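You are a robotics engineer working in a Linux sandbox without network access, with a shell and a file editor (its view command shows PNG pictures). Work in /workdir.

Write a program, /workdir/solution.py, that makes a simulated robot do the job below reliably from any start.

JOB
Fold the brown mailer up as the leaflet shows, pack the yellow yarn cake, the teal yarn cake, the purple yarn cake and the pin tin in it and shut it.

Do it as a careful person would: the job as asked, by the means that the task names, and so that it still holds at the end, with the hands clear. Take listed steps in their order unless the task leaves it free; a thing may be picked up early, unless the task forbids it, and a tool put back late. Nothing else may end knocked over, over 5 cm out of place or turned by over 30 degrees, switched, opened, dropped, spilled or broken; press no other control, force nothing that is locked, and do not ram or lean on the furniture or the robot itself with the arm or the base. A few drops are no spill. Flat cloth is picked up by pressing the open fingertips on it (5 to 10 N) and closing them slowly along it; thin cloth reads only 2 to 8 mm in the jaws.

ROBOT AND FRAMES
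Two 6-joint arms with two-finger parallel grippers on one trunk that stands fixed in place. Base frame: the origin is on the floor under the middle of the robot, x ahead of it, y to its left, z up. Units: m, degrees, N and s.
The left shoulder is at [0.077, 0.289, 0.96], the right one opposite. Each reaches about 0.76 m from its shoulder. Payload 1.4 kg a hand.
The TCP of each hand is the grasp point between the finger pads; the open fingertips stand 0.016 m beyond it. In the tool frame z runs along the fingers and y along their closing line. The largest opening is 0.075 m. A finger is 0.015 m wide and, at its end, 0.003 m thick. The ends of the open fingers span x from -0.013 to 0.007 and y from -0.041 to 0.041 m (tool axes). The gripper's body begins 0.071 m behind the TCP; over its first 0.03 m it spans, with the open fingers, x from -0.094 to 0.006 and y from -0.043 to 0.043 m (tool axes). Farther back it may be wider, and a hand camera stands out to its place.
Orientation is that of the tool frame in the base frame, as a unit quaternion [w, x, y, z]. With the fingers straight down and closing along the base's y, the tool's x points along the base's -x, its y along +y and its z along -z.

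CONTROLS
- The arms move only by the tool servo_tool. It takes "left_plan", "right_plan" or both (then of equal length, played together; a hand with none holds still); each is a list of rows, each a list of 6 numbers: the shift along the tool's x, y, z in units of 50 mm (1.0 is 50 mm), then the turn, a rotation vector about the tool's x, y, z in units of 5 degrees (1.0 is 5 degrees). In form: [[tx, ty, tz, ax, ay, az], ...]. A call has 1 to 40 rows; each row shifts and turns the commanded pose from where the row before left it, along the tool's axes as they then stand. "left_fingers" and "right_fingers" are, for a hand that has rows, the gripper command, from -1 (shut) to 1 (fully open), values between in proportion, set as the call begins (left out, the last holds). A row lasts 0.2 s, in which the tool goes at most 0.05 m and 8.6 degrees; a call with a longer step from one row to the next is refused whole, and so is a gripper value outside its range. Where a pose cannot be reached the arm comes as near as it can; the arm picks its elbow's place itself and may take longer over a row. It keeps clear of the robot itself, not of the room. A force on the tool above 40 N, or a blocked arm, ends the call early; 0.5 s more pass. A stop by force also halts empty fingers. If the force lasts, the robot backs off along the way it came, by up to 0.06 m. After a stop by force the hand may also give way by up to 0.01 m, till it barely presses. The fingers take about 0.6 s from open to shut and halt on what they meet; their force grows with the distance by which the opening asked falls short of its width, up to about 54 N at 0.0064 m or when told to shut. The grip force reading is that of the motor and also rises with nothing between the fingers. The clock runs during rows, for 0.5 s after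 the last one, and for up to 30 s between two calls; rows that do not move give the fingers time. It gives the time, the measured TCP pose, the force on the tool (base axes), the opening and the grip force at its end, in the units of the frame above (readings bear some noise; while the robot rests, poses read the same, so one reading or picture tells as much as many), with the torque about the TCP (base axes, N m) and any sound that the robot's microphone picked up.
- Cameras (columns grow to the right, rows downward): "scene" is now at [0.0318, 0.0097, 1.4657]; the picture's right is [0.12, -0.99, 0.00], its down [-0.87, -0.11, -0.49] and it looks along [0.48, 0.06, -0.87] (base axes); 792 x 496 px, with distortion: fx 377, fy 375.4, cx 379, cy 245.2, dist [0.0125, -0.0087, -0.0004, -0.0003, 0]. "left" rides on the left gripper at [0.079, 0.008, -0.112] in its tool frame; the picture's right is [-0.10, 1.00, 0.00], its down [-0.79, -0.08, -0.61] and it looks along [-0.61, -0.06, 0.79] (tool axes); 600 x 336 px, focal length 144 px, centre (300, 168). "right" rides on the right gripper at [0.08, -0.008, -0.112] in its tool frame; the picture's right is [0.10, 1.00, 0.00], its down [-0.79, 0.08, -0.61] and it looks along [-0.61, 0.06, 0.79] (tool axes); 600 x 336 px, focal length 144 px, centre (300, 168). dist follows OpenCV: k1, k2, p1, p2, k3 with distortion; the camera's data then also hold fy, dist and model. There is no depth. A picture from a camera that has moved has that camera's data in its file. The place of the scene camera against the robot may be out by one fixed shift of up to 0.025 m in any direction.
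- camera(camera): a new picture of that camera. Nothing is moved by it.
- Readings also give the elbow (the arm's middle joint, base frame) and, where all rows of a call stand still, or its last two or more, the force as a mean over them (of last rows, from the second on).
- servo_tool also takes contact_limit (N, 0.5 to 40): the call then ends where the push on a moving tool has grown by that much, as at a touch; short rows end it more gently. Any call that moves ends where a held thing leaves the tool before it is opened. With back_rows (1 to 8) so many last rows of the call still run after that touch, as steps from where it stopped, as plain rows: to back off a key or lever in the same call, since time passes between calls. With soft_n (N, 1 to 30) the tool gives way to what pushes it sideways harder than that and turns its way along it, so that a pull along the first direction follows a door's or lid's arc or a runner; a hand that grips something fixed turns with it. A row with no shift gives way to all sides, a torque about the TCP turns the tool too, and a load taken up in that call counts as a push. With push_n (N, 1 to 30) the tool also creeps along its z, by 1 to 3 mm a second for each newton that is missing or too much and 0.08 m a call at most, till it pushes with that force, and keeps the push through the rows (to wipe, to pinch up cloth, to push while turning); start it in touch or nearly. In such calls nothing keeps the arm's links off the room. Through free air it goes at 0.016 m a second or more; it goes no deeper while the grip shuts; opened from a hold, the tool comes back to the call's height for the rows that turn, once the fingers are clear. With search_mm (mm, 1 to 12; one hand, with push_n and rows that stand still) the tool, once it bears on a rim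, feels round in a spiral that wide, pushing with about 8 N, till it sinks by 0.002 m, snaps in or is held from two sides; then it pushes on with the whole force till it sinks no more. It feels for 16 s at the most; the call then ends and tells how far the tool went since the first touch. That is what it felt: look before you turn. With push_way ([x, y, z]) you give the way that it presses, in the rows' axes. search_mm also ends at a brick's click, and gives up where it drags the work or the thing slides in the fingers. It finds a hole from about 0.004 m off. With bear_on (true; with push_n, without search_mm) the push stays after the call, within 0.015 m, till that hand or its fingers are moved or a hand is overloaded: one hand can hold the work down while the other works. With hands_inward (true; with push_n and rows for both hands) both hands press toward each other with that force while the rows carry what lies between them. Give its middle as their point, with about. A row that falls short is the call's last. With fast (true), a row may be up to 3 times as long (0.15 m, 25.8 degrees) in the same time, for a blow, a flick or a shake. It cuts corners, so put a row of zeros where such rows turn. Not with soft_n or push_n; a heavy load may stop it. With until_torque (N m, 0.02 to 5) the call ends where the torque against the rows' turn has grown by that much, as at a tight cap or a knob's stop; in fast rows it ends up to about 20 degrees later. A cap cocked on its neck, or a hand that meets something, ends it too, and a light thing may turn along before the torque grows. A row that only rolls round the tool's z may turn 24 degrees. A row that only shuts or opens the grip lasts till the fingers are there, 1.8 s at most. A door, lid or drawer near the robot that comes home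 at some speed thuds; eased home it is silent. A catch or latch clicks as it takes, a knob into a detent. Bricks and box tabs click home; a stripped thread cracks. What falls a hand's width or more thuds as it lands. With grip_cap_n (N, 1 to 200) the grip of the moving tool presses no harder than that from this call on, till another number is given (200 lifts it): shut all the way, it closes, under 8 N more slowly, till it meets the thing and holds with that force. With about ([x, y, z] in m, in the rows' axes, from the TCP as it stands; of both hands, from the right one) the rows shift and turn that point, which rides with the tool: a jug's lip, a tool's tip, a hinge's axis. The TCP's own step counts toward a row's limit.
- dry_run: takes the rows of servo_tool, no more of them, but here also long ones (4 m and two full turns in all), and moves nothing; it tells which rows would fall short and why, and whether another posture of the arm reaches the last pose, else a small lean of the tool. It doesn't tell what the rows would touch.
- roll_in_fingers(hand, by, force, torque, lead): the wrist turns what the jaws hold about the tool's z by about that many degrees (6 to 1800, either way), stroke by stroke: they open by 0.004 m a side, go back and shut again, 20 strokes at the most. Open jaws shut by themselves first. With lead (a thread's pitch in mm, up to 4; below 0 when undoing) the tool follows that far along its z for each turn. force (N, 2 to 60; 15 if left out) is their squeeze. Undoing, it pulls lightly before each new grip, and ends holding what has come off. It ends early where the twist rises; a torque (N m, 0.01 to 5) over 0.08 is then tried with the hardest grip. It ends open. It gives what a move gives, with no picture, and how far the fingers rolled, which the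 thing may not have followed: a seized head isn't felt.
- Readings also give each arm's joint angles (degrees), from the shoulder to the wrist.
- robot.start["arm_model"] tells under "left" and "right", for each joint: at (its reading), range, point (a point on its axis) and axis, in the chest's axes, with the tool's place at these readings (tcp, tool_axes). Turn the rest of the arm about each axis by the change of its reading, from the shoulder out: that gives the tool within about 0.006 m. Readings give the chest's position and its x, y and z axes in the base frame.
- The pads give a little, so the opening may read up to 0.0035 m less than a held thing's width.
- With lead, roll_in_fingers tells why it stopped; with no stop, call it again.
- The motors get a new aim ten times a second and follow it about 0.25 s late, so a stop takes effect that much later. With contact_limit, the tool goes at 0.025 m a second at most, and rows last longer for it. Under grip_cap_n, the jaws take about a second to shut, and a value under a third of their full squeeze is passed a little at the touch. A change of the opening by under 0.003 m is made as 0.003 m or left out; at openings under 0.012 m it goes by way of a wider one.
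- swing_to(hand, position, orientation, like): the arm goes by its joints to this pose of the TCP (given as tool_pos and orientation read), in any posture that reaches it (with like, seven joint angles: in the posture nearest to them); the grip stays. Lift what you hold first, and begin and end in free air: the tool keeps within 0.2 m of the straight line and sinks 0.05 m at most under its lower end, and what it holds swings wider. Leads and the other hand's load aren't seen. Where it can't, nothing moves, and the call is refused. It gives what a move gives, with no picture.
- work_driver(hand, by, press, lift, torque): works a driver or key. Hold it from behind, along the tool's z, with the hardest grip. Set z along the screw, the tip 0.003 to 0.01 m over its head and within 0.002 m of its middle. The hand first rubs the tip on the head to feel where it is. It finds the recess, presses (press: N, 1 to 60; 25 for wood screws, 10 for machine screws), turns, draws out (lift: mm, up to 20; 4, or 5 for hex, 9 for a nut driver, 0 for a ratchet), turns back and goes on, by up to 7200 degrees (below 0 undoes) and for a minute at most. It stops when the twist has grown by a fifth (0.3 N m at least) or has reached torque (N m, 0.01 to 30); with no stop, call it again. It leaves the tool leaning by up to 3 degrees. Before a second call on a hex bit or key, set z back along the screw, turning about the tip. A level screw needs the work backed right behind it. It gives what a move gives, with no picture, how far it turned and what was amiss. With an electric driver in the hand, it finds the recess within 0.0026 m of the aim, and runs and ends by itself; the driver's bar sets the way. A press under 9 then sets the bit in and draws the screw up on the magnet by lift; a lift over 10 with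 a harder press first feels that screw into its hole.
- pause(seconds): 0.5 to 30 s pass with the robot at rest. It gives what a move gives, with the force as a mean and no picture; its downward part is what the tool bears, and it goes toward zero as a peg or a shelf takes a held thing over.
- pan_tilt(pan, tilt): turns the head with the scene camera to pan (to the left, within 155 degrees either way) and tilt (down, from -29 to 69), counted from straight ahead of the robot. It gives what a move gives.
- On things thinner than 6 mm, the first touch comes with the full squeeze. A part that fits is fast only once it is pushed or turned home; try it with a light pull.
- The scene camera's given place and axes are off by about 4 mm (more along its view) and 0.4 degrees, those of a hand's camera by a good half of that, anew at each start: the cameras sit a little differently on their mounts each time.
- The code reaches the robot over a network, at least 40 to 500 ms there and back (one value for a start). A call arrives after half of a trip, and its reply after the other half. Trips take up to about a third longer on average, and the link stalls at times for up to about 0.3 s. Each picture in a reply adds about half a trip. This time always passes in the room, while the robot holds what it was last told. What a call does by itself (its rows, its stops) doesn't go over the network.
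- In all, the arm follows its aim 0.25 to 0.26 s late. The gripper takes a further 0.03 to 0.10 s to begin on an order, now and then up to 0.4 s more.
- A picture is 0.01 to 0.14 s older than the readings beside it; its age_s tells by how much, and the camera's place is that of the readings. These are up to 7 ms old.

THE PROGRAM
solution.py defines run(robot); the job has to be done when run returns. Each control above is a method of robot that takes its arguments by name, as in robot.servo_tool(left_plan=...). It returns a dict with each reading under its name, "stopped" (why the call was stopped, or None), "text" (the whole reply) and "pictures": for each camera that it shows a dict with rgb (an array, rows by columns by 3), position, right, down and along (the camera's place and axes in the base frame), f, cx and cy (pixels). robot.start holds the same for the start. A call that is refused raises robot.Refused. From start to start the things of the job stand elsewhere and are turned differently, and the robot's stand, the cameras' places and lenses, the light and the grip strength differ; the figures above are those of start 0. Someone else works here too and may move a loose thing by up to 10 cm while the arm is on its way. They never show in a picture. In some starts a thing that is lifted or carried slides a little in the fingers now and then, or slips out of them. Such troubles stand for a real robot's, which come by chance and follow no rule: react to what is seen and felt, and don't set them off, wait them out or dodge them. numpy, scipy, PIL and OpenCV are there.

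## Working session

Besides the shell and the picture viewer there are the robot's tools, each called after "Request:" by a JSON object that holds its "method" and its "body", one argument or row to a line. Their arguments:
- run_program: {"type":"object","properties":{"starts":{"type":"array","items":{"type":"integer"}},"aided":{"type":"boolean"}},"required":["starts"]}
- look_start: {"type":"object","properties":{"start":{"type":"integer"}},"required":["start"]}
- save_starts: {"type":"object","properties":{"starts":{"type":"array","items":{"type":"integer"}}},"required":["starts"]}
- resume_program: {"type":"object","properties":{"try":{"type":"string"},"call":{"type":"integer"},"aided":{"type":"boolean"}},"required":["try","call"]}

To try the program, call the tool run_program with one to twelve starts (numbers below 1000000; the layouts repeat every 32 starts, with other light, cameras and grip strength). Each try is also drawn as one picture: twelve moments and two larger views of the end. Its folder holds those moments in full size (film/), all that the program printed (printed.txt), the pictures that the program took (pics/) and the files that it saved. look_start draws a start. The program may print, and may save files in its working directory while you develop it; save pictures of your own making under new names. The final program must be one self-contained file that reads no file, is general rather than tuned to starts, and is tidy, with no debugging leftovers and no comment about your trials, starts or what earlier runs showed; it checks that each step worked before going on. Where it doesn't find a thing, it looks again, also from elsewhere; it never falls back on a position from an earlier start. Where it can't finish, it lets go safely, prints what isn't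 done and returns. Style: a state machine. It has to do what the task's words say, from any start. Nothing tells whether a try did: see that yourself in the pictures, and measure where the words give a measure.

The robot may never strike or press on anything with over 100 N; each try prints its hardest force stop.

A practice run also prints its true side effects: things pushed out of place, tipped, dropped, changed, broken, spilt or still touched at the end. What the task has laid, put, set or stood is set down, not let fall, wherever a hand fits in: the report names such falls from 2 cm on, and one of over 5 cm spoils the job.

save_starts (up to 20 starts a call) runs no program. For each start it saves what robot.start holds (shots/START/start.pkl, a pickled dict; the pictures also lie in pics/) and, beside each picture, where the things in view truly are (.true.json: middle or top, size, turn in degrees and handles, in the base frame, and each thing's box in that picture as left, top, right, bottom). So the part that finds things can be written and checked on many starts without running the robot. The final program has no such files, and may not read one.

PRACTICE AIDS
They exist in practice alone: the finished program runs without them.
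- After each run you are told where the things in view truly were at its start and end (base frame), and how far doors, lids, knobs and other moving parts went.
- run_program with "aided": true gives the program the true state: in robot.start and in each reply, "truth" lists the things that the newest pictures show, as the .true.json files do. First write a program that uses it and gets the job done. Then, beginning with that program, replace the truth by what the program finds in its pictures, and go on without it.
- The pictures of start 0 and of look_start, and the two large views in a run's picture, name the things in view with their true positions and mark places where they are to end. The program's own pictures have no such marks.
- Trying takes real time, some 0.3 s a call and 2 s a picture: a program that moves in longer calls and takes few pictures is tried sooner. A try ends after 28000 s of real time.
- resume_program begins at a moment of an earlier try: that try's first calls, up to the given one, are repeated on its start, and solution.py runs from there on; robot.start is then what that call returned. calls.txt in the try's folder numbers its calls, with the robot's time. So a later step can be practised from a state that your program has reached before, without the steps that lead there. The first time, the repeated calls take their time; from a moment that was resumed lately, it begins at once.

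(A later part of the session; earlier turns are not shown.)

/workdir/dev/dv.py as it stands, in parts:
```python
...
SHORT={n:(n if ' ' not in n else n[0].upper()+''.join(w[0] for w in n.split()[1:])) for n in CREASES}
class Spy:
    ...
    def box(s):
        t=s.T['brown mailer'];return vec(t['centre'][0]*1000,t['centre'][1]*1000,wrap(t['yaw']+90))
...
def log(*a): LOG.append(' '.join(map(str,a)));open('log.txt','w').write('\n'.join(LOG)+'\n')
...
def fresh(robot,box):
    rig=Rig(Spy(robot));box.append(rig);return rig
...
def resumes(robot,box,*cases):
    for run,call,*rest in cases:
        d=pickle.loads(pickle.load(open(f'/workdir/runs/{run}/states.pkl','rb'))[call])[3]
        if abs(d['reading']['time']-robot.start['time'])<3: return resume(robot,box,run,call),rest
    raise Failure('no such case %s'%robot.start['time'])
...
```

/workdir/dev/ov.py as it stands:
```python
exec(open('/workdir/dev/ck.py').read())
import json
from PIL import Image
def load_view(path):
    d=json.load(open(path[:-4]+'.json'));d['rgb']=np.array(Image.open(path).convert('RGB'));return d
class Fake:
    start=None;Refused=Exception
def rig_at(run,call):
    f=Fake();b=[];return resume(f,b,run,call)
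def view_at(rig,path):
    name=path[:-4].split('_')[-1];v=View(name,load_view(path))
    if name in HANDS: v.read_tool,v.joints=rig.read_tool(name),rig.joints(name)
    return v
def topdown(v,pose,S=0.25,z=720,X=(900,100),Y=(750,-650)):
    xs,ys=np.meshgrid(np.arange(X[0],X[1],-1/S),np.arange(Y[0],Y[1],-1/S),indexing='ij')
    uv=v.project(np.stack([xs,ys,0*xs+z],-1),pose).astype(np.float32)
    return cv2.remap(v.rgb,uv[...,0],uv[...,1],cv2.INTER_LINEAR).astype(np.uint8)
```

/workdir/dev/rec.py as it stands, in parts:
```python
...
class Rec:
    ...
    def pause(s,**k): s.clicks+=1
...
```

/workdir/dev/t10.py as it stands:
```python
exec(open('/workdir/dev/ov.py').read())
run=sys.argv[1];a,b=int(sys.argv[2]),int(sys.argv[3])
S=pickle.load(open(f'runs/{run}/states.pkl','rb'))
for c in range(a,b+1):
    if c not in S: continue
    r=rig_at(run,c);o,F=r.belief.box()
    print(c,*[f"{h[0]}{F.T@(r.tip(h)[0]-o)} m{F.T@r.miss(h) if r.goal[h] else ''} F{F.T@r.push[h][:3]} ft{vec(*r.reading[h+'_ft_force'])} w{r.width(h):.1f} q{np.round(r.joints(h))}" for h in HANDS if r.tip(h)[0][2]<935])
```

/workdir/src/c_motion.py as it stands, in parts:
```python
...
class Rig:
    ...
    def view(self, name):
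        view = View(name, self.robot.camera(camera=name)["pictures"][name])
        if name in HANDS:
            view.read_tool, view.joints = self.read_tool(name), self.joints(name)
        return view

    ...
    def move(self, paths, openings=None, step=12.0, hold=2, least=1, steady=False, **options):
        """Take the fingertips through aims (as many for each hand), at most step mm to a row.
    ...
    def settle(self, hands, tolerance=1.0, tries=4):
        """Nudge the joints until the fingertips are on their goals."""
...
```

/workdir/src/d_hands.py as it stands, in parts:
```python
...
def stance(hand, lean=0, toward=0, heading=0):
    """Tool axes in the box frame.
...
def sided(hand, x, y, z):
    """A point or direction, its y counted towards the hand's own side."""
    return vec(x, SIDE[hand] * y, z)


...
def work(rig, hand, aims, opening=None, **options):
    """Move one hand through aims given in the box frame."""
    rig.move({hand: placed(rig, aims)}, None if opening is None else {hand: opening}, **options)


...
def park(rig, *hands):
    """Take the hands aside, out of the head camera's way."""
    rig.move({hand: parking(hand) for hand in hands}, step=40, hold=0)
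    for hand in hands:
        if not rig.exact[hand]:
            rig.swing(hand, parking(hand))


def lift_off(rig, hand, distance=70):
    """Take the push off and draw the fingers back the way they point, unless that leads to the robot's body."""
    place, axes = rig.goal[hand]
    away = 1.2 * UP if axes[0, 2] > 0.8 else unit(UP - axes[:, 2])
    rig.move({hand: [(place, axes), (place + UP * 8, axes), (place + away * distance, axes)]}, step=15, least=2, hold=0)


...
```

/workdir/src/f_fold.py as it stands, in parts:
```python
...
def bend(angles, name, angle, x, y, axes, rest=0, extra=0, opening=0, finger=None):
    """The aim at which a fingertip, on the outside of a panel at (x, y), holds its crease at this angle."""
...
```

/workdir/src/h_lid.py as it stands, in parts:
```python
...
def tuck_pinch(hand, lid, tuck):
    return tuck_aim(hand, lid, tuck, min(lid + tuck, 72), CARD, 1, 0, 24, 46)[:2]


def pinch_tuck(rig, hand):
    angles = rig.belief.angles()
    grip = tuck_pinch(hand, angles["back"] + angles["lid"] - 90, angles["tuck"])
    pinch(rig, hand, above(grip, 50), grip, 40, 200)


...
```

```bash
cd /workdir && python3 dev/t10.py 148_start227 563 597 | cut -c1-330; echo; python3 dev/t10.py 148_start227 700 735 | cut -c1-330
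```

```text
563
564
565 l[ 54.9   3.5 187. ] m[-0.   2.   0.6] F[0. 0. 0.] ft[ 0.6 -0.3  1.9] w40.1 q[ 28.  39.  72.  48.  49. -56.]
568 l[ 53.9   6.  187.7] m[ 1.  -0.5 -0. ] F[0. 0. 0.] ft[ 1.1 -0.4 -0.2] w40.1 q[ 28.  39.  72.  48.  49. -56.]
569 l[ 52.6   5.2 187.6] m[2.4 0.2 0. ] F[0. 0. 0.] ft[-2.6  1.6 -0.5] w2.1 q[ 28.  39.  72.  48.  49. -57.]
570 l[ 61.6   6.7 185.9] m[-7.6 -1.2  1.8] F[ 0.  0. -6.] ft[ 2.9  1.9 12.2] w2.1 q[ 28.  38.  74.  45.  50. -57.]
571 l[ 62.1   6.6 185.8] m[-8.1 -1.1  1.9] F[ 0.  0. -6.] ft[ 4.4  1.  11. ] w2.1 q[ 28.  38.  74.  45.  50. -57.] r[  73.9 -156.1  115.1] m[2.6 1.8 2.4] F[0. 0. 0.] ft[-4.   1.2  0.5] w0.0 q[-4. 55. 73. 58. 33. -4.]
572 l[ 62.2   6.5 185.8] m[-8.2 -1.   1.9] F[ 0.  0. -6.] ft[ 4.1  0.4 11.3] w2.1 q[ 28.  38.  74.  45.  50. -57.] r[  67.9 -115.3  119.1] m[ 4.6  1.  -1.6] F[0. 0. 0.] ft[ 5.6 -1.2 -1.7] w0.0 q[ 1. 51. 79. 48. 33.  4.]
573 l[ 62.1   6.4 185.8] m[-8.1 -0.9  1.9] F[ 0.  0. -6.] ft[ 3.   0.9 10.6] w2.1 q[ 28.  38.  74.  45.  51. -57.] r[  60.9 -120.9  118.6] m[ 1.2  1.9 -1.1] F[0. 0. 0.] ft[ 5.9 -1.  -1.8] w0.0 q[ 0. 49. 83. 46. 33.  4.]
574 l[ 61.7   6.4 185.9] m[-7.7 -0.9  1.8] F[ 0.  0. -6.] ft[ 2.6  1.1 11.6] w2.1 q[ 28.  38.  74.  45.  50. -57.] r[  43.7 -120.7  118. ] m[ 1.5  1.8 -0.5] F[-0.6  0.3  0. ] ft[ 4.9 -2.  -1.3] w0.0 q[  0.  38. 105.  22.  37.  21.]
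575 l[ 61.3   6.4 185.8] m[-7.3 -0.9  1.8] F[ 0.  0. -6.] ft[ 2.8  1.5 10.6] w2.1 q[ 28.  38.  74.  45.  50. -57.] r[  27.8 -113.9  117.9] m[ 2.6  4.  -0.4] F[-0.5  0.9  0. ] ft[ 3.4 -2.1 -1.7] w0.0 q[  2.  29. 122.   1.  43.  39.]
577 l[ 61.2   6.3 185.9] m[-7.2 -0.9  1.8] F[ 0.  0. -6.] ft[ 3.6  1.7 12.4] w2.1 q[ 28.  38.  74.  45.  50. -57.] r[  30.  -109.1  114.9] m[ 0.4 -0.7  2.6] F[-0.5  0.9  0. ] ft[ 1.1 -0.2  1. ] w0.0 q[  3.  30. 121.   0.  44.  40.]
578 l[ 61.5   6.3 185.8] m[-7.5 -0.8  1.8] F[ 0.  0. -6.] ft[ 2.7  2.  11.1] w2.1 q[ 28.  38.  74.  45.  50. -57.] r[ 19.2 -90.7 121.1] m[ 3.  -3.2 -3.6] F[-0.   1.5  0. ] ft[ 3.5 -0.7 -1. ] w0.0 q[  7.  24. 133. -15.  52.  56.]
579 l[ 61.6   6.2 185.8] m[-7.6 -0.8  1.9] F[ 0.  0. -6.] ft[ 1.7  0.9 10.6] w2.1 q[ 28.  38.  74.  45.  50. -57.] r[ 22.4 -94.3 116.9] m[-0.2  0.4  0.6] F[-0.   1.5  0. ] ft[-2.   0.2  1.5] w0.0 q[  7.  24. 133. -16.  54.  57.]
580 l[ 61.7   6.2 185.8] m[-7.7 -0.7  1.9] F[ 0.  0. -6.] ft[2.5 1.1 9.7] w2.1 q[ 28.  38.  74.  45.  51. -57.] r[ 28.2 -70.8 124.9] m[-3.7 -3.8 -7.4] F[ 1.   1.7 -0. ] ft[-4.  -1.   2.2] w0.0 q[ 10.  25. 131. -17.  55.  60.]
583 l[ 61.8   6.  185.9] m[-7.8 -0.6  1.8] F[ 0.  0. -6.] ft[ 2.8  1.3 10.9] w2.1 q[ 28.  38.  74.  45.  50. -57.] r[ 24.7 -75.1 117.5] m[-0.2  0.5 -0. ] F[ 1.   1.7 -0. ] ft[ 2.1  0.9 -1.9] w0.0 q[ 10.  25. 132. -16.  56.  59.]
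584 l[ 63.2   5.8 185.7] m[-9.2 -0.3  1.9] F[ 0.  0. -6.] ft[3.  1.7 8.6] w2.1 q[ 28.  38.  74.  44.  51. -57.] r[ 46.7 -61.4 127.8] m[-11.1   0.9 -10.3] F[ 2.3  1.  -0. ] ft[-4.3 -2.3  2.8] w0.0 q[ 12.  27. 128. -18.  57.  62.]
588 l[ 63.6   5.6 185.7] m[-9.6 -0.2  2. ] F[ 0.  0. -6.] ft[2.2 1.1 9.7] w2.1 q[ 28.  38.  74.  44.  51. -57.] r[ 35.6 -60.4 118.1] m[-0.  -0.  -0.6] F[ 2.3  1.  -0. ] ft[-0.7  1.  -3.2] w0.0 q[ 12.  27. 128. -16.  58.  61.]
589 l[ 63.5   5.6 185.7] m[-9.5 -0.1  2. ] F[ 0.  0. -6.] ft[ 2.1  0.6 10.6] w2.1 q[ 28.  38.  74.  44.  51. -57.] r[  29.3 -111.   118.3] m[ 0.3  2.  -0.8] F[0. 0. 0.] ft[-3.6  1.2  0.6] w0.0 q[  2.  29. 123.  -1.  44.  42.]
590 l[ 63.4   5.4 185.7] m[-9.4  0.1  2. ] F[ 0.  0. -6.] ft[1.4 1.2 9.8] w2.1 q[ 28.  38.  74.  44.  51. -57.] r[  19.8 -140.6  183.7] m[-3.5  2.8 -3.8] F[0. 0. 0.] ft[ 0.   1.5 -2.5] w0.0 q[ -3.  17. 120.  17.  41.  35.]
591 l[ 63.3   5.3 185.7] m[-9.3  0.2  2. ] F[ 0.  0. -6.] ft[ 1.2  1.4 10.1] w2.1 q[ 28.  38.  74.  44.  51. -57.]
592 l[ 62.5   1.8 191.3] m[ 0.8  3.5 -5.7] F[0. 0. 0.] ft[-1.4  1.3 -2.7] w2.1 q[ 28.  38.  74.  44.  50. -56.]
593 l[ 64.9   2.4 190. ] m[-1.6  2.8 -4.3] F[0. 0. 0.] ft[ 2.5 -0.6  0.8] w30.0 q[ 28.  38.  74.  44.  51. -57.]
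594
595
596
597

700
701
702 l[ 55.    5.4 187.4] m[1.  0.1 0.2] F[0. 0. 0.] ft[ 1.  -0.6  0.8] w40.1 q[ 27.  38.  75.  45.  49. -55.]
703 l[ 55.1   4.5 187.7] m[ 0.9  1.  -0.1] F[0. 0. 0.] ft[-3.7  1.8  0.3] w2.1 q[ 27.  38.  75.  45.  49. -55.]
704 l[ 55.2   5.7 186.3] m[-1.2 -0.2  1.4] F[ 0.  0. -6.] ft[ 3.3  1.3 10.2] w2.1 q[ 27.  37.  75.  45.  50. -55.]
705 l[ 55.2   5.6 186.2] m[-1.2 -0.1  1.4] F[ 0.  0. -6.] ft[ 3.3  0.1 10.2] w2.1 q[ 27.  37.  75.  45.  50. -55.] r[  74.5 -155.7  115.1] m[2.  1.4 2.4] F[0. 0. 0.] ft[-5.4  1.6  0.2] w0.0 q[-3. 58. 67. 61. 33. -5.]
706 l[ 55.1   5.6 186.3] m[-1.1 -0.1  1.4] F[ 0.  0. -6.] ft[ 3.3 -0.3 10.8] w2.1 q[ 27.  37.  75.  45.  50. -55.] r[  69.2 -116.5  118.3] m[ 3.3  2.2 -0.8] F[0. 0. 0.] ft[ 5.9 -1.  -1.3] w0.0 q[ 2. 54. 74. 52. 33.  3.]
707 l[ 55.1   5.5 186.3] m[-1.1 -0.   1.4] F[ 0.  0. -6.] ft[ 3.5  1.4 10.4] w2.1 q[ 27.  37.  75.  45.  50. -55.] r[  60.6 -117.9  119.3] m[ 1.4 -1.1 -1.8] F[0. 0. 0.] ft[ 5.5 -1.1 -1.5] w0.0 q[ 1. 52. 77. 51. 33.  2.]
708 l[ 55.1   5.5 186.3] m[-1.1 -0.   1.4] F[ 0.  0. -6.] ft[ 3.1 -0.1 10.8] w2.1 q[ 27.  37.  75.  45.  50. -55.] r[  38.8 -121.   119.5] m[ 6.5  2.2 -2. ] F[-0.6  0.3  0. ] ft[ 4.1 -0.7 -1.2] w0.0 q[  1.  40. 101.  26.  36.  20.]
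709 l[ 55.    5.6 186.3] m[-1.  -0.1  1.4] F[ 0.  0. -6.] ft[ 3.3  0.6 10.4] w2.1 q[ 27.  37.  76.  45.  50. -55.] r[  47.7 -118.3  117.3] m[-2.4 -0.6  0.2] F[-0.6  0.3  0. ] ft[-4.4 -0.9  0.3] w0.0 q[  1.  41. 100.  24.  36.  22.]
710 l[ 55.    5.5 186.2] m[-1.  -0.   1.4] F[ 0.  0. -6.] ft[ 2.4  1.3 10.9] w2.1 q[ 27.  37.  76.  45.  50. -55.] r[  26.4 -112.8  118.3] m[ 3.9  2.9 -0.8] F[-0.5  0.9  0. ] ft[ 5.2 -2.5 -1.6] w0.0 q[  2.  31. 118.   4.  42.  38.]
712 l[ 54.9   5.5 186.2] m[-0.9 -0.   1.4] F[ 0.  0. -6.] ft[ 2.5  0.8 10.2] w2.1 q[ 27.  37.  76.  45.  50. -55.] r[  31.7 -110.8  115. ] m[-1.3  0.9  2.5] F[-0.5  0.9  0. ] ft[ 1.3 -0.8  2.1] w0.0 q[  3.  32. 118.   2.  43.  39.]
713 l[ 54.8   5.5 186.2] m[-0.8 -0.   1.4] F[ 0.  0. -6.] ft[ 3.5  0.7 10.6] w2.1 q[ 27.  37.  76.  45.  50. -55.] r[ 19.1 -95.6 119. ] m[ 3.1  1.7 -1.5] F[-0.   1.5  0. ] ft[ 3.4 -1.8 -0.7] w0.0 q[  7.  25. 130. -12.  52.  54.]
715 l[ 54.8   5.6 186.2] m[-0.8 -0.1  1.5] F[ 0.  0. -6.] ft[ 3.4  1.1 10.7] w2.1 q[ 27.  37.  76.  45.  50. -55.] r[ 23.  -94.  116.8] m[-0.8  0.1  0.7] F[-0.   1.5  0. ] ft[ 3.8 -2.7 -2.9] w0.0 q[  7.  26. 130. -13.  53.  56.]
716 l[ 54.8   5.6 186.2] m[-0.8 -0.1  1.5] F[ 0.  0. -6.] ft[3.5 0.8 9.1] w2.1 q[ 27.  37.  76.  45.  50. -55.] r[ 24.4 -74.6 120.5] m[ 0.1 -0.1 -3. ] F[ 1.   1.7 -0. ] ft[-3.8 -2.7  1.8] w0.0 q[ 10.  26. 129. -14.  55.  58.]
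717 l[ 54.7   5.6 186.3] m[-0.7 -0.1  1.4] F[ 0.  0. -6.] ft[ 3.   0.7 10.2] w2.1 q[ 27.  37.  76.  44.  50. -55.] r[ 25.3 -74.8 117. ] m[-0.8  0.2  0.5] F[ 1.   1.7 -0. ] ft[-3.6 -2.8  0.9] w0.0 q[ 10.  27. 129. -15.  55.  59.]
718 l[ 57.5   5.7 186. ] m[-3.5 -0.2  1.6] F[ 0.  0. -6.] ft[ 4.   1.1 10. ] w2.1 q[ 27.  37.  76.  44.  50. -55.] r[ 37.5 -62.3 118.9] m[-1.8  1.8 -1.4] F[ 2.3  1.  -0. ] ft[-4.4 -1.8  1.1] w0.0 q[ 12.  28. 126. -15.  57.  60.]
719 l[ 58.8   5.7 186.1] m[-4.8 -0.2  1.5] F[ 0.  0. -6.] ft[ 3.3  0.8 10.4] w2.1 q[ 27.  37.  76.  43.  51. -55.] r[ 39.7 -60.2 121. ] m[-4.1 -0.3 -3.5] F[ 2.3  1.  -0. ] ft[-3.8 -1.6  1.4] w0.0 q[ 12.  28. 126. -16.  57.  61.]
720 l[ 58.6   5.6 186.2] m[-4.6 -0.1  1.5] F[ 0.  0. -6.] ft[ 2.9 -0.1  9.4] w2.1 q[ 27.  37.  76.  43.  51. -55.] r[  30.  -112.4  117.1] m[-0.5  3.4  0.4] F[0. 0. 0.] ft[-3.8  1.3  0.4] w0.0 q[  3.  31. 119.   1.  43.  40.]
721 l[ 58.3   5.5 186.2] m[-4.3 -0.   1.5] F[ 0.  0. -6.] ft[ 2.6  0.5 10.4] w2.1 q[ 27.  37.  76.  43.  51. -55.] r[  20.  -140.   183.6] m[-3.7  2.2 -3.7] F[0. 0. 0.] ft[ 0.   0.5 -2. ] w0.0 q[ -2.  20. 116.  19.  41.  34.]
722 l[ 57.9   5.4 186.1] m[-3.9  0.1  1.5] F[ 0.  0. -6.] ft[ 2.8  1.2 11.1] w2.1 q[ 27.  37.  76.  43.  51. -55.]
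723 l[ 59.6   1.4 192. ] m[-1.7  4.  -5.8] F[0. 0. 0.] ft[-1.   1.6 -3.3] w2.1 q[ 27.  37.  75.  43.  50. -55.]
724 l[ 58.3   2.2 190.4] m[-0.4  3.2 -4.3] F[0. 0. 0.] ft[ 4.7 -2.   0.2] w30.0 q[ 27.  37.  76.  43.  50. -55.]
725
726
727
728
729 r[-55.7 -39.8  86. ] m[1.7 1.8 0.5] F[0. 0. 0.] ft[-3.4 -1.7  1.7] w27.9 q[ 28.  26. 114.  27.  58. -58.]
730 r[-56.3 -38.5  31.2] m[2.3 0.5 0.3] F[0. 0. 0.] ft[ 1.7 -1.   2. ] w27.9 q[ 28.  34. 118.  15.  58. -58.]
731 r[-54.3 -38.1  31.2] m[0.3 0.1 0.3] F[0. 0. 0.] ft[-2.8 -1.9  0.9] w27.9 q[ 28.  34. 117.  15.  58. -58.]
732 r[-53.6 -37.7  31.4] m[-0.4 -0.3  0.1] F[0. 0. 0.] ft[-2.1 -1.1  2.3] w2.9 q[ 28.  34. 117.  15.  58. -58.]
733 r[-70.  -36.6  31.3] m[2.1 2.  0.2] F[0. 0. 0.] ft[ 4.3  1.  -2. ] w2.9 q[ 30.  31. 124.   8.  60. -55.]
735 r[-68.5 -34.2  31.4] m[ 0.6 -0.4  0. ] F[0. 0. 0.] ft[-3.7 -1.5  2.2] w2.9 q[ 31.  31. 124.   8.  61. -56.]
```

```bash
cd /workdir && ls runs/148_start227 | head; ls runs/148_start227/pics | wc -l; ls runs/148_start227/pics | tail -30; grep -v "every row" runs/148_start227/log.txt | sed -n 94,125p | cut -c1-330; cat dev/dv.py
```

```text
calls.txt
film
film.png
log.txt
pics
printed.txt
solution.py
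states.pkl
238
711_scene.json
711_scene.png
745_scene.json
745_scene.png
746_scene.json
746_scene.png
773_scene.json
773_scene.png
774_scene.json
774_scene.png
786_scene.json
786_scene.png
791_scene.json
791_scene.png
809_scene.json
809_scene.png
811_right.json
811_right.png
813_scene.json
813_scene.png
815_right.json
815_right.png
817_scene.json
817_scene.png
825_scene.json
825_scene.png
856_scene.json
856_scene.png
858_right.json
858_right.png
   packed yellow yarn cake [ -4.1 -54.1] 0
  [530] box[396. -21.  -1.] e[ 3.  -1.6  0.2]
[530] t1070 >> fold the left wing
  [562] box[399. -20.  -1.] e[ 1.9 -2.  -0.4] Lw:85/86
  [563] box[399. -20.  -1.] e[ 2.  -2.  -0.4]
[563] t1134 >> fold the right wing
  [596] box[412. -27.  -1.] e[ 2.3 -1.7 -0.3] Rw:24/22
Could not fold the right wing: the right wing stands at 22 degrees only
  [597] box[412. -27.  -1.] e[ 2.3 -1.7 -0.4]
  [597] tow [414.3 -28.7  -1.4] [403. -20.   0.]
  [612] box[403. -15.   0.] e[ 1.1 -1.7 -0.1]
[612] t1227 >> fold the right wing
  [649] box[411. -23.   0.] e[ 2.1 -1.1 -0.2]
Could not fold the right wing: the right wing stands at 22 degrees only
  [650] box[411. -23.   0.] e[ 2.1 -1.3 -0.2]
  [650] tow [413.1 -24.3  -0.2] [403. -20.   0.]
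  [665] box[400. -16.   0.] e[ 1.9 -1.4  0.1]
[665] t1325 >> fold the right wing
  [699] box[402. -16.   0.] e[ 2.2 -1.9  0.2] tuck:2/0 Rw:20/19
Could not fold the right wing: the right wing stands at 19 degrees only
  [700] box[402. -16.   0.] e[ 2.2 -2.   0.2]
[700] t1390 >> fold the right wing
  [727] box[413. -21.   0.] e[ 2.1 -2.   0.2] tuck:-0/-2 Rw:91/91
  [728] box[413. -21.   0.] e[ 2.2 -2.1  0.2]
  [728] tow [415.2 -23.1   0.2] [403. -20.   0.]
  [740] box[399. -18.   0.] e[ 1.4 -2.   0.2]
[740] t1474 >> fold the tuck flap
  [745] box[399. -18.   0.] e[ 1.6 -1.5  0.3] back:90/90 Ri:89/90
  [763] box[398. -17.   2.] e[ 1.8 -2.  -0.7] tuck:61/62 Rr:90/90 lid:?/3
  [766] close True lid:1.4/3 tuck:60.7/59
[766] t1541 >> tuck the lid in
  [767] box[398. -17.   2.] e[ 1.8 -1.9 -0.6] tuck:?/67
import sys,glob,pickle,time,os
for _f in sorted(glob.glob('/workdir/src/*.py')): exec(compile(open(_f).read(),_f,'exec'))
np.set_printoptions(precision=1,suppress=True,linewidth=200)
TN={'front wall':'front','back wall':'back','lid':'lid','tuck flap':'tuck'}
for a in HANDS: TN.update({a+' outer wall':a+' outer',a+' wall top':a+' rim',a+' inner wall':a+' inner',a+' front ear':a+' front ear',a+' back ear':a+' back ear',a+' lid wing':a+' wing'})
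SHORT={n:(n if ' ' not in n else n[0].upper()+''.join(w[0] for w in n.split()[1:])) for n in CREASES}
class Spy:
    """wraps robot; keeps truth"""
    def __init__(s,robot):
        s.r=robot;s.start=robot.start;s.Refused=robot.Refused;s.T={};s.ang={};s.fresh={};s.n=0;s.note(robot.start)
    def note(s,r):
        tr=r.get('truth') or []
        if isinstance(tr,dict): tr=tr['things']
        if tr: s.fresh={}
        for t in tr:
            n=t['name'].replace('brown mailer ','');s.T[n]=t
            if n in TN: s.ang[TN[n]]=s.fresh[TN[n]]=t['now']
        ex=[l for l in r['text'].split('\n') if l and not l.startswith(('time','left_','right_','chest','head','left joints','right joints','truth','camera','picture','stops so','every row','right hand would','left hand would'))]
        if (ex or r['stopped']) and not r.get('pictures'): print(f'   ![{s.n}]',r['stopped'],[e[:160] for e in ex])
    def __getattr__(s,k):
        f=getattr(s.r,k)
        def g(**kw):
            r=f(**kw);s.n+=1;s.note(r);return r
        return g
    def box(s):
        t=s.T['brown mailer'];return vec(t['centre'][0]*1000,t['centre'][1]*1000,wrap(t['yaw']+90))
    def say(s):
        t=s.T['brown mailer']
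        said=s.__dict__.setdefault('said',{});new=[n for n in CREASES if n in s.fresh and abs(s.fresh[n]-said.get(n,0))>.9];said.update({n:s.fresh[n] for n in new})
        return f"box{s.box()}"+(f" t{t['tilt']} " if t['tilt'] else ' ')+' '.join(f'{SHORT[n]}:{s.fresh[n]:.0f}' for n in new)
def overlay(rig,view,S=2):
    b=rig.belief;pose=b.camera_on_box(view)
    im=cv2.resize(view.rgb,None,fx=S,fy=S,interpolation=cv2.INTER_CUBIC).clip(0,255).astype(np.uint8)
    for n,(Q,o) in panel_frames(b.angles()).items():
        W=clip_near(np.c_[PANELS[n][3],np.full(len(PANELS[n][3]),1.5)]@Q.T+o,pose)
        if len(W): cv2.polylines(im,[np.round(((view.project(W,pose)+.5)*S-.5)*8).astype(np.int32)],True,(0,0,255),1,cv2.LINE_AA,3)
    if hasattr(b,'last'):
        for p in b.last['targets']: cv2.circle(im,tuple(np.round((p+.5)*S-.5).astype(int)),1,(0,255,0),-1)
    return im
def W(rig,p,R):
    o,F=rig.belief.box();return o+F@np.array(p,float),F@R
def peek(rig,tag='',cam='scene'):
    v=rig.view(cam);print(f'[{rig.robot.n}] {tag}',rig.robot.say());return v
exec('class _L:\n'+open('/workdir/dev/load.txt').read());Rig.load=_L.load
def br(rig,h,tag,off=0):
    o,F=rig.belief.box();p,R=rig.tip(h);g=rig.goal[h]
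    print(f"{tag} {h[0]}{F.T@(p+R[:,1]*off-o)} d{np.round(F.T@(p-g[0]))} L{F.T@rig.load(h)} w{rig.width(h):.1f}",end=' | ')

def ang_(rig,tag,*names):
    rig.view('scene');print(f'[{rig.robot.n}]',tag,{SHORT[n]:rig.robot.fresh.get(n) for n in names},rig.robot.box())

def true_box(rig):
    rig.belief.reset(WHERE['box'],rig.robot.box(),[1,1,.3])
def A(rig,tag='',cam='scene'):
    rig.view(cam);print(f'[{rig.robot.n}]',tag,rig.robot.say())

import atexit
SNAPS={}
def snap(rig):
    if isinstance(rig.robot,Spy):
        d={k:v for k,v in rig.__dict__.items() if k not in('robot','belief','seen','width')};d['site']=d.get('site') and d['site'].__dict__
        d['reading']={k:v for k,v in d['reading'].items() if k not in('pictures','truth')}
        SNAPS[rig.robot.n]=pickle.dumps((rig.robot.n,rig.robot.T,rig.robot.ang,d,{k:v for k,v in rig.belief.__dict__.items() if k!='last'}))
def _hook(name):
    f=getattr(Rig,name)
    def g(self,*a,**k):
        snap(self);return f(self,*a,**k)
    setattr(Rig,name,g)
for _n in('move','view','settle'): _hook(_n)
def dev(f):
    def run(robot):
        box=[]
        try: f(robot,box)
        except Failure as e: print('FAILURE',e)
        finally:
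            if box and sys.exc_info()[0] is None: snap(box[0]);print('END call',box[0].robot.n)
            pickle.dump(SNAPS,open('states.pkl','wb'))
    return run
def resume(robot,box,run,call):
    n,T,ang,d,b=pickle.loads(pickle.load(open(glob.glob(f'/workdir/runs/{run:03d}_*/states.pkl')[0] if isinstance(run,int) else f'/workdir/runs/{run}/states.pkl','rb'))[call])
    robot.start=d['reading']
    spy=Spy(robot);spy.n=n;spy.T=T;spy.ang=ang
    rig=Rig(spy);rig.__dict__.update(d);rig.belief.__dict__.update(b);box.append(rig)
    if 'shape' not in d: rig.shape={n:a for n,a in rig.belief.angles().items() if a>10}
    if 'locked' not in d: rig.locked={n for n,a in rig.shape.items() if a in(89,90)} if rig.shape.get('right rim')==90 else set()
    if rig.site: site=Site.__new__(Site);site.__dict__.update(rig.site);rig.site=site
    if rig.site: site.places=Site(site.table,(site.front,site.right),(site.corner,rotvec(site.axes)[2])).places
    return rig

LOG=[]
def log(*a): LOG.append(' '.join(map(str,a)));open('log.txt','w').write('\n'.join(LOG)+'\n')
_print=print
def print(*a,**k):
    if os.getcwd().startswith("/workdir") and not os.path.basename(os.getcwd())[:3].isdigit() and sys.argv[0].endswith(".py") and "dev" in sys.argv[0]: return _print(*a,**k)
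    log(*a)
    if str(a[0]).startswith(('Could','Not done','The mailer','END','FAIL')) : _print(*a,**k)
_look=look
def look(rig,*g,**k):
    out=_look(rig,*g,**k);s=rig.robot
    if isinstance(s,Spy) and s.T:
        e=rig.belief['box']-s.box();e[2]=wrap(e[2]);said=s.__dict__.setdefault('said2',{})
        new=[n for n in CREASES if n in s.fresh and (abs(s.fresh[n]-said.get(n,(0,0))[0])>1.5 or abs(out[n]-said.get(n,(0,0))[1])>2.5)]
        said.update({n:(s.fresh[n],out[n]) for n in new})
        hid=[n for n in CREASES if n not in s.fresh and abs(out[n]-said.get(n,(0,0))[1])>2.5];said.update({n:(said.get(n,(0,0))[0],out[n]) for n in hid})
        log(f"  [{s.n}] box{s.box()} e{e}",*[f'{SHORT[n]}:{s.fresh[n]:.0f}/{out[n]:.0f}' for n in new],*[f'{SHORT[n]}:?/{out[n]:.0f}' for n in hid])
    return out
def _wrap(name,f):
    def g(rig,*a):
        snap(rig);log(f'[{rig.robot.n}] t{rig.reading["time"]:.0f} >> {name}');f(rig,*a)
    return g
for _k,(_n,_f,*_a) in STATES.items(): STATES[_k]=(_n,_wrap(_k,_f),*_a)
_take=take
def take(rig,hand,name,lean=LEAN):
    g=_take(rig,hand,name,lean);s=rig.robot
    log(f'  [{s.n}] took {name} {hand} w{rig.width(hand):.1f} at',rig.site.things[name][:2],'e',(rig.site.things[name][:2]-vec(*s.T[name]['centre'][:2])*1000) if name in s.T else '');return g
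_slide=slide
def slide(rig,leg):
    log(f'  [{rig.robot.n}] slide',leg[0],leg[-1]);_slide(rig,leg)
_tow=tow
def tow(rig,leg):
    log(f'  [{rig.robot.n}] tow',leg[0],leg[-1]);_tow(rig,leg)
_lc=look_closely
def look_closely(rig,v,*g):
    out=_lc(rig,v,*g);log(f'  [{rig.robot.n}] close',out,*[f'{SHORT[k]}:{rig.robot.ang.get(k)}/{rig.shape.get(k,0):.0f}' for k in g[0]]);return out
def states(first=None,last=None):
    S=list(STATES);i=0 if first is None else [k for k,n in enumerate(S) if first in n][0];j=len(S) if last is None else [k for k,n in enumerate(S) if last in n][0]+1
    return S[i:j]
def fresh(robot,box):
    rig=Rig(Spy(robot));box.append(rig);return rig
_pack=pack
def _packlog(rig):
    _pack(rig);n=rig.site.packed[-1];s=rig.robot
    if n in s.T: log('   packed',n,np.ravel(seen_from(s.box(),[vec(*s.T[n]['centre'])*1000])),s.T[n].get('tilt'))
for _k in STATES:
    if _k.startswith('pack'): STATES[_k]=(STATES[_k][0],_wrap(_k,_packlog))

_pry=pry
def pry(rig,hand,*a):
    ws=[];_w=work
    def w(*a,**k):
        _w(*a,**k);ws.append(f"{rig.width(hand):.1f}:{rig.reading[hand+'_finger_force']:.0f}")
    globals()['work']=w
    try: h=_pry(rig,hand,*a)
    finally: globals()['work']=_w
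    log('   pry',*ws[4:7])

def resumes(robot,box,*cases):
    for run,call,*rest in cases:
        d=pickle.loads(pickle.load(open(f'/workdir/runs/{run}/states.pkl','rb'))[call])[3]
        if abs(d['reading']['time']-robot.start['time'])<3: return resume(robot,box,run,call),rest
    raise Failure('no such case %s'%robot.start['time'])
_lower=lower_lid
def lower_lid(rig,hand,start):
    _w=work;out=[]
    def w(*a,**k):
        _w(*a,**k);out.append(f'{-rig.push[hand][2]:.0f}:{-rig.miss(hand)[2]:.0f}')
    globals()['work']=w
    try: _lower(rig,hand,start)
    finally: globals()['work']=_w;log('   lower',*out)

def traced(rig,f,names,cams=('scene','right'),hand='right'):
    _w=work
    def w(rig_,h,*a,**k):
        _w(rig_,h,*a,**k)
        if rig.tip(h)[0][2]>800: return
        got={}
        for c in cams: rig.view(c);got.update(rig.robot.fresh)
        o,F=rig.belief.box()
        log(f'[{rig.robot.n}] {h[0]} m{F.T@rig.miss(hand) if rig.goal[hand] else ""} w{rig.width(hand):.1f}',*[f'{SHORT[n]}:{got[n]:.0f}' for n in names if n in got],rig.robot.box(),rig.clicks)
    globals()['work']=w
    try: f()
    finally: globals()['work']=_w
RN=['right outer','right rim','right inner','right front ear','right back ear','front','back','right wing']
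```

```bash
cd /workdir && cat dev/p_roll.py; cat > solution.py <<'E'
exec(open('/workdir/dev/dv.py').read())
def T(rig,tag):
    rig.view('scene');s=rig.robot;o,F=rig.belief.box()
    log(f'[{s.n}]',tag,s.box(),'tilt',s.T['brown mailer']['tilt'],{SHORT[n]:s.fresh.get(n) for n in('back','lid','tuck','right wing','left wing')},*[f"{h[0]}{F.T@(rig.tip(h)[0]-o)}" for h in HANDS if rig.tip(h)[0][2]<935])
@dev
def run(robot,box):
    rig,r=resumes(robot,box,('148_start227',563,0))
    hand='right';holder='left'
    T(rig,'start')
    pinch_tuck(rig, holder);T(rig,'pinched')
    work(rig, holder, (*tuck_pinch(holder, 0, 0), -6 * UP), least=3);T(rig,'pressed')
    rig.settle([holder],2,2);T(rig,'settled')
    first, last = vec(56, 88, 0), vec(53, 55, -35)
    aims = [bend(TRAY, hand + " wing", angle, 170, SIDE[hand] * 114,
                 stance(hand, *first + (last - first) * np.clip(angle / 90, 0, 1)), rest=0 if i < 7 else 80)
            for i, angle in enumerate(WING_PATH)]
    way = [(aims[0][0] + sided(hand, 4,45,0), aims[0][1])]
    work(rig, hand, way[0], 0, step=25, hold=1)
    work(rig, hand, way[1:] + aims[:1], step=12, hold=0)
    for stretch in aims[1:-3]:
        work(rig, hand, stretch, step=8, hold=0)
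        rig.settle([hand], 3, 3);T(rig,'push')
    rig.reading = rig.robot.pause(seconds=7)
    work(rig, hand, aims[-3:], step=8)
    lift_off(rig, hand);park(rig,hand);T(rig,'off')
    hand=holder
    rig.move({hand: rig.tip(hand)}, least=3, hold=1);T(rig,'unpressed')
    rig.move({hand: rig.goal[hand]}, {hand: 30}, hold=3, grip_cap_n=200);T(rig,'opened')
    lift_off(rig, hand);T(rig,'lifted')
    park(rig, hand);T(rig,'parked')
E
```

```text
exec(open('/workdir/dev/dv.py').read())
def st(rig,hand,tag,_print=log):
    got={}
    for c in ('scene',hand): rig.view(c);got.update(rig.robot.fresh)
    o,F=rig.belief.box();p,R=rig.tip(hand);cl=F.T@R[:,1];cl*=np.sign(cl[1])
    _print(tag,f'z{(p-o)[2]:.1f} tw{SIDE[hand]*np.arcsin(cl[2])/RAD:.0f} w{rig.width(hand):.1f} f{rig.reading[hand+"_finger_force"]:.0f} Fz{rig.reading[hand+"_ft_force"][2]:.0f}',*[f'{SHORT[n]}:{got[n]:.1f}' for n in (hand+" outer",hand+" rim",hand+" inner","front","back") if n in got],"c",rig.clicks,rig.robot.box())
def start_roll(rig,hand,first):
    holder, clicks = OTHER[hand], rig.clicks
    (hold_back_ear if first else hold_side)(rig, holder)
    start = side_aim(hand, 25, 24, 37, 50, 36, 48, -1)[:2]
    work(rig, hand, above(start, 60), 48, step=30)
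    work(rig, hand, start, step=15)
    for stage in ROLL:
        work(rig, hand, [side_aim(hand, outer, roll, 37, tilt, lean, opening, -1, 2 if 40 < roll < 120 else 1)
                         for outer, roll, tilt, lean, opening in stage], stage[-1][4], step=8, hold=3)
        if first and stage is ROLL[0]:
            work(rig, holder, (*ear_grip(holder, 89), -7 * UP), least=3)
def tw(hand, twist, down, torque, D=22, lean=38, x=0):
    sine, cosine, thick = np.sin(twist * RAD), np.cos(twist * RAD), 9.8
    axes = rx(SIDE[hand] * twist) @ stance(hand, lean)
    depth = (D + thick * sine) / cosine
    opening = thick * cosine + depth * sine
    place = sided(hand, x, 99.7 - thick, 57.6 - depth) + sided(hand, 0, cosine, sine) * opening / 2
    return place, axes, vec(0, 0, -down, SIDE[hand] * torque, 0, 0)
def sa(hand, outer, rim, inner, radius, tilt, lean, opening, force, x=6, drag=0):
    frame, shift = panel_frames({hand+' outer':outer,hand+' rim':rim,hand+' inner':inner})[hand + " inner"]
    axes = rx(-SIDE[hand] * tilt) @ stance(hand, lean)
    place = frame @ sided(hand, x, 158.1 + radius, 0) + shift
    return *touching(place, -frame[:, 2], axes, opening, sided(hand, 0, -1, 0)), force * frame[:, 2]+drag*frame@sided(hand,0,1,0)
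def brief(rig,hand,f,least=0):
    _w=work
    def w(rig_,h,*a,**k):
        _w(rig_,h,*a,**k)
        if h==hand and rig.tip(h)[0][2]<800 and k.get('hold',2)>=least: st(rig,hand,'')
    globals()['work']=w
    try: f()
    finally: globals()['work']=_w
```

Request:
{"method": "resume_program", "body": {
  "try": "148_start227",
  "call": 563,
  "aided": true
}}

```text
start 227: the program ran to its end; ended at 1202 s after 50 calls; force stops 0; side effects: none; picture: runs/149_start227/film.png
truly, at the start (base frame, m): brown mailer middle [0.32, 0.105, 0.721], turned -86.0 degrees; yellow yarn cake middle [0.391, -0.165, 0.734], turned -128.0 degrees; brown mailer inside top [0.324, 0.105, 0.723], turned -86.0 degrees; teal yarn cake middle [0.517, -0.174, 0.734], turned 168.0 degrees; purple yarn cake middle [0.461, 0.314, 0.734], turned 107.0 degrees; pin tin middle [0.359, 0.484, 0.73], turned -151.0 degrees; brown mailer right front ear middle [0.248, -0.018, 0.721], turned to -0.0 degrees (shut 90.0, open 0.0); brown mailer right outer wall middle [0.328, -0.02, 0.721], turned to -0.0 degrees (shut 90.0, open 0.0); brown mailer right wall top middle [0.33, -0.05, 0.721], turned to 0.0 degrees (shut 90.0, open 0.0); brown mailer right inner wall middle [0.332, -0.079, 0.721], turned to 0.0 degrees (shut 90.0, open 0.0); brown mailer left outer wall middle [0.312, 0.23, 0.721], turned to -0.0 degrees (shut 90.0, open 0.0); brown mailer left wall top middle [0.31, 0.259, 0.721], turned to 0.0 degrees (shut 90.0, open 0.0); brown mailer left back ear middle [0.391, 0.228, 0.721], turned to 0.0 degrees (shut 90.0, open 0.0); brown mailer left inner wall middle [0.308, 0.289, 0.721], turned to 0.0 degrees (shut 90.0, open 0.0); brown mailer front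 wall middle [0.24, 0.1, 0.721], turned to -0.0 degrees (shut 90.0, open 0.0); brown mailer left front ear middle [0.233, 0.218, 0.721], turned to -0.0 degrees (shut 90.0, open 0.0)
truly, at the end (base frame, m): brown mailer middle [0.399, -0.011, 0.721], turned -91.0 degrees; yellow yarn cake middle [0.393, -0.067, 0.737], turned -83.0 degrees; brown mailer inside top [0.403, -0.011, 0.723], turned -91.0 degrees; teal yarn cake middle [0.394, 0.011, 0.737], turned 111.0 degrees; purple yarn cake middle [0.412, -0.029, 0.737], turned 55.0 degrees; pin tin middle [0.418, 0.045, 0.733], turned 164.0 degrees; brown mailer right lid wing middle [0.434, -0.106, 0.828], turned to 67.0 degrees (shut 90.0, open 0.0); brown mailer right wall top middle [0.397, -0.106, 0.774], turned to 91.6 degrees (shut 90.0, open 0.0); brown mailer right front ear middle [0.367, -0.106, 0.747], turned to 89.5 degrees (shut 90.0, open 0.0); brown mailer right outer wall middle [0.397, -0.109, 0.748], turned to 89.5 degrees (shut 90.0, open 0.0); brown mailer left lid wing middle [0.435, 0.077, 0.828], turned to 85.2 degrees (shut 90.0, open 0.0); brown mailer right inner wall middle [0.398, -0.102, 0.748], turned to 87.6 degrees (shut 90.0, open 0.0); brown mailer left wall top middle [0.4, 0.084, 0.774], turned to 92.5 degrees (shut 90.0, open 0.0); brown mailer left front ear middle [0.37, 0.085, 0.747], turned to 89.5 degrees (shut 90.0, open 0.0); leaflet middle [0.639, 0.453, 0.853], turned -84.0 degrees; brown mailer right back ear middle [0.428, -0.106, 0.747], turned to 89.5 degrees (shut 90.0, open 0.0)
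truly, parts that move: brown mailer right front ear turns from 90 (shut) to 0 (open) degrees: -0 at the start, -14.3 to 154.5 on the way, 89.5 at the end; brown mailer right outer wall turns from 90 (shut) to 0 (open) degrees: -0 at the start, -0 to 90.7 on the way, 89.5 at the end; brown mailer right wall top turns from 90 (shut) to 0 (open) degrees: 0 at the start, -0.4 to 97.6 on the way, 91.6 at the end; brown mailer right inner wall turns from 90 (shut) to 0 (open) degrees: 0 at the start, 0 to 98.3 on the way, 87.6 at the end; brown mailer left outer wall turns from 90 (shut) to 0 (open) degrees: -0 at the start, -0.1 to 90.5 on the way, 89.5 at the end; brown mailer left wall top turns from 90 (shut) to 0 (open) degrees: 0 at the start, -0.2 to 98.3 on the way, 92.5 at the end; brown mailer left back ear turns from 90 (shut) to 0 (open) degrees: 0 at the start, -1 to 143.9 on the way, 89.5 at the end; brown mailer left inner wall turns from 90 (shut) to 0 (open) degrees: 0 at the start, 0 to 97.3 on the way, 86.8 at the end
END call 613
```

```bash
cd /workdir; cat runs/149_start227/log.txt | cut -c1-250
```

```text
[564] start [399. -20.  -1.] tilt 0 {'back': None, 'lid': None, 'tuck': None, 'Rw': 16.7, 'Lw': 85.2}
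[571] pinched [399. -20.  -1.] tilt 0 {'back': 89.9, 'lid': -0.8, 'tuck': 0.3, 'Rw': 16.7, 'Lw': 85.2} l[ 56.7   1.7 189.6]
[573] pressed [399. -20.  -1.] tilt 1 {'back': 89.9, 'lid': -0.8, 'tuck': 1.4, 'Rw': 16.7, 'Lw': 85.2} l[ 57.1   1.6 188.3]
[576] settled [399. -19.  -2.] tilt 0 {'back': 89.9, 'lid': 0.6, 'tuck': -0.2, 'Rw': 16.7, 'Lw': 85.2} l[ 52.7   4.  188. ]
[580] push [399. -18.  -2.] tilt 0 {'back': 90.0, 'lid': 0.6, 'tuck': -0.2, 'Rw': 16.7, 'Lw': 85.2} l[ 52.4   4.5 187.9] r[  60.7 -113.4  118.6]
[582] push [399. -18.  -2.] tilt 0 {'back': 90.0, 'lid': 0.7, 'tuck': -0.4, 'Rw': 24.3, 'Lw': 85.2} l[ 52.2   4.5 188. ] r[  46.  -115.9  118.6]
[587] push [398. -16.  -2.] tilt 0 {'back': 90.6, 'lid': 1.4, 'tuck': -2.6, 'Rw': 46.5, 'Lw': 85.2} l[ 48.9   5.6 187.8] r[  32.7 -106.8  114.4]
[590] push [397. -15.  -2.] tilt 0 {'back': 90.7, 'lid': 1.3, 'tuck': -2.7, 'Rw': 77.1, 'Lw': 85.2} l[ 48.6   6.7 188.1] r[ 28.  -93.  114.9]
[595] push [397. -11.  -1.] tilt 0 {'back': 90.6, 'lid': 0.1, 'tuck': -1.5, 'Rw': 98.3, 'Lw': 85.2} l[ 50.6  11.1 188. ] r[ 24.5 -78.  115.5]
[600] push [399.  -7.   0.] tilt 1 {'back': 90.2, 'lid': 0.1, 'tuck': 0.1, 'Rw': 118.6, 'Lw': 85.2} l[ 53.5  13.9 188.1] r[ 37.7 -65.7 115.1]
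[605] off [399.  -7.   0.] tilt 0 {'back': 90.0, 'lid': -0.3, 'tuck': 0.0, 'Rw': 67.1, 'Lw': 85.2} l[ 53.   14.2 188. ]
[607] unpressed [399. -11.  -1.] tilt 1 {'back': 90.0, 'lid': -0.4, 'tuck': -0.1, 'Rw': 67.1, 'Lw': 85.2} l[ 52.8  11.5 190.3]
[609] opened [399. -11.  -1.] tilt 0 {'back': 90.0, 'lid': -0.1, 'tuck': -0.1, 'Rw': 67.0, 'Lw': 85.2} l[ 54.1  11.7 191.2]
[611] lifted [399. -11.  -1.] tilt 0 {'back': 90.0, 'lid': -0.1, 'tuck': -0.1, 'Rw': 67.0, 'Lw': 85.2}
[613] parked [399. -11.  -1.] tilt 0 {'back': None, 'lid': None, 'tuck': None, 'Rw': 67.0, 'Lw': 85.2}
END call 613
```

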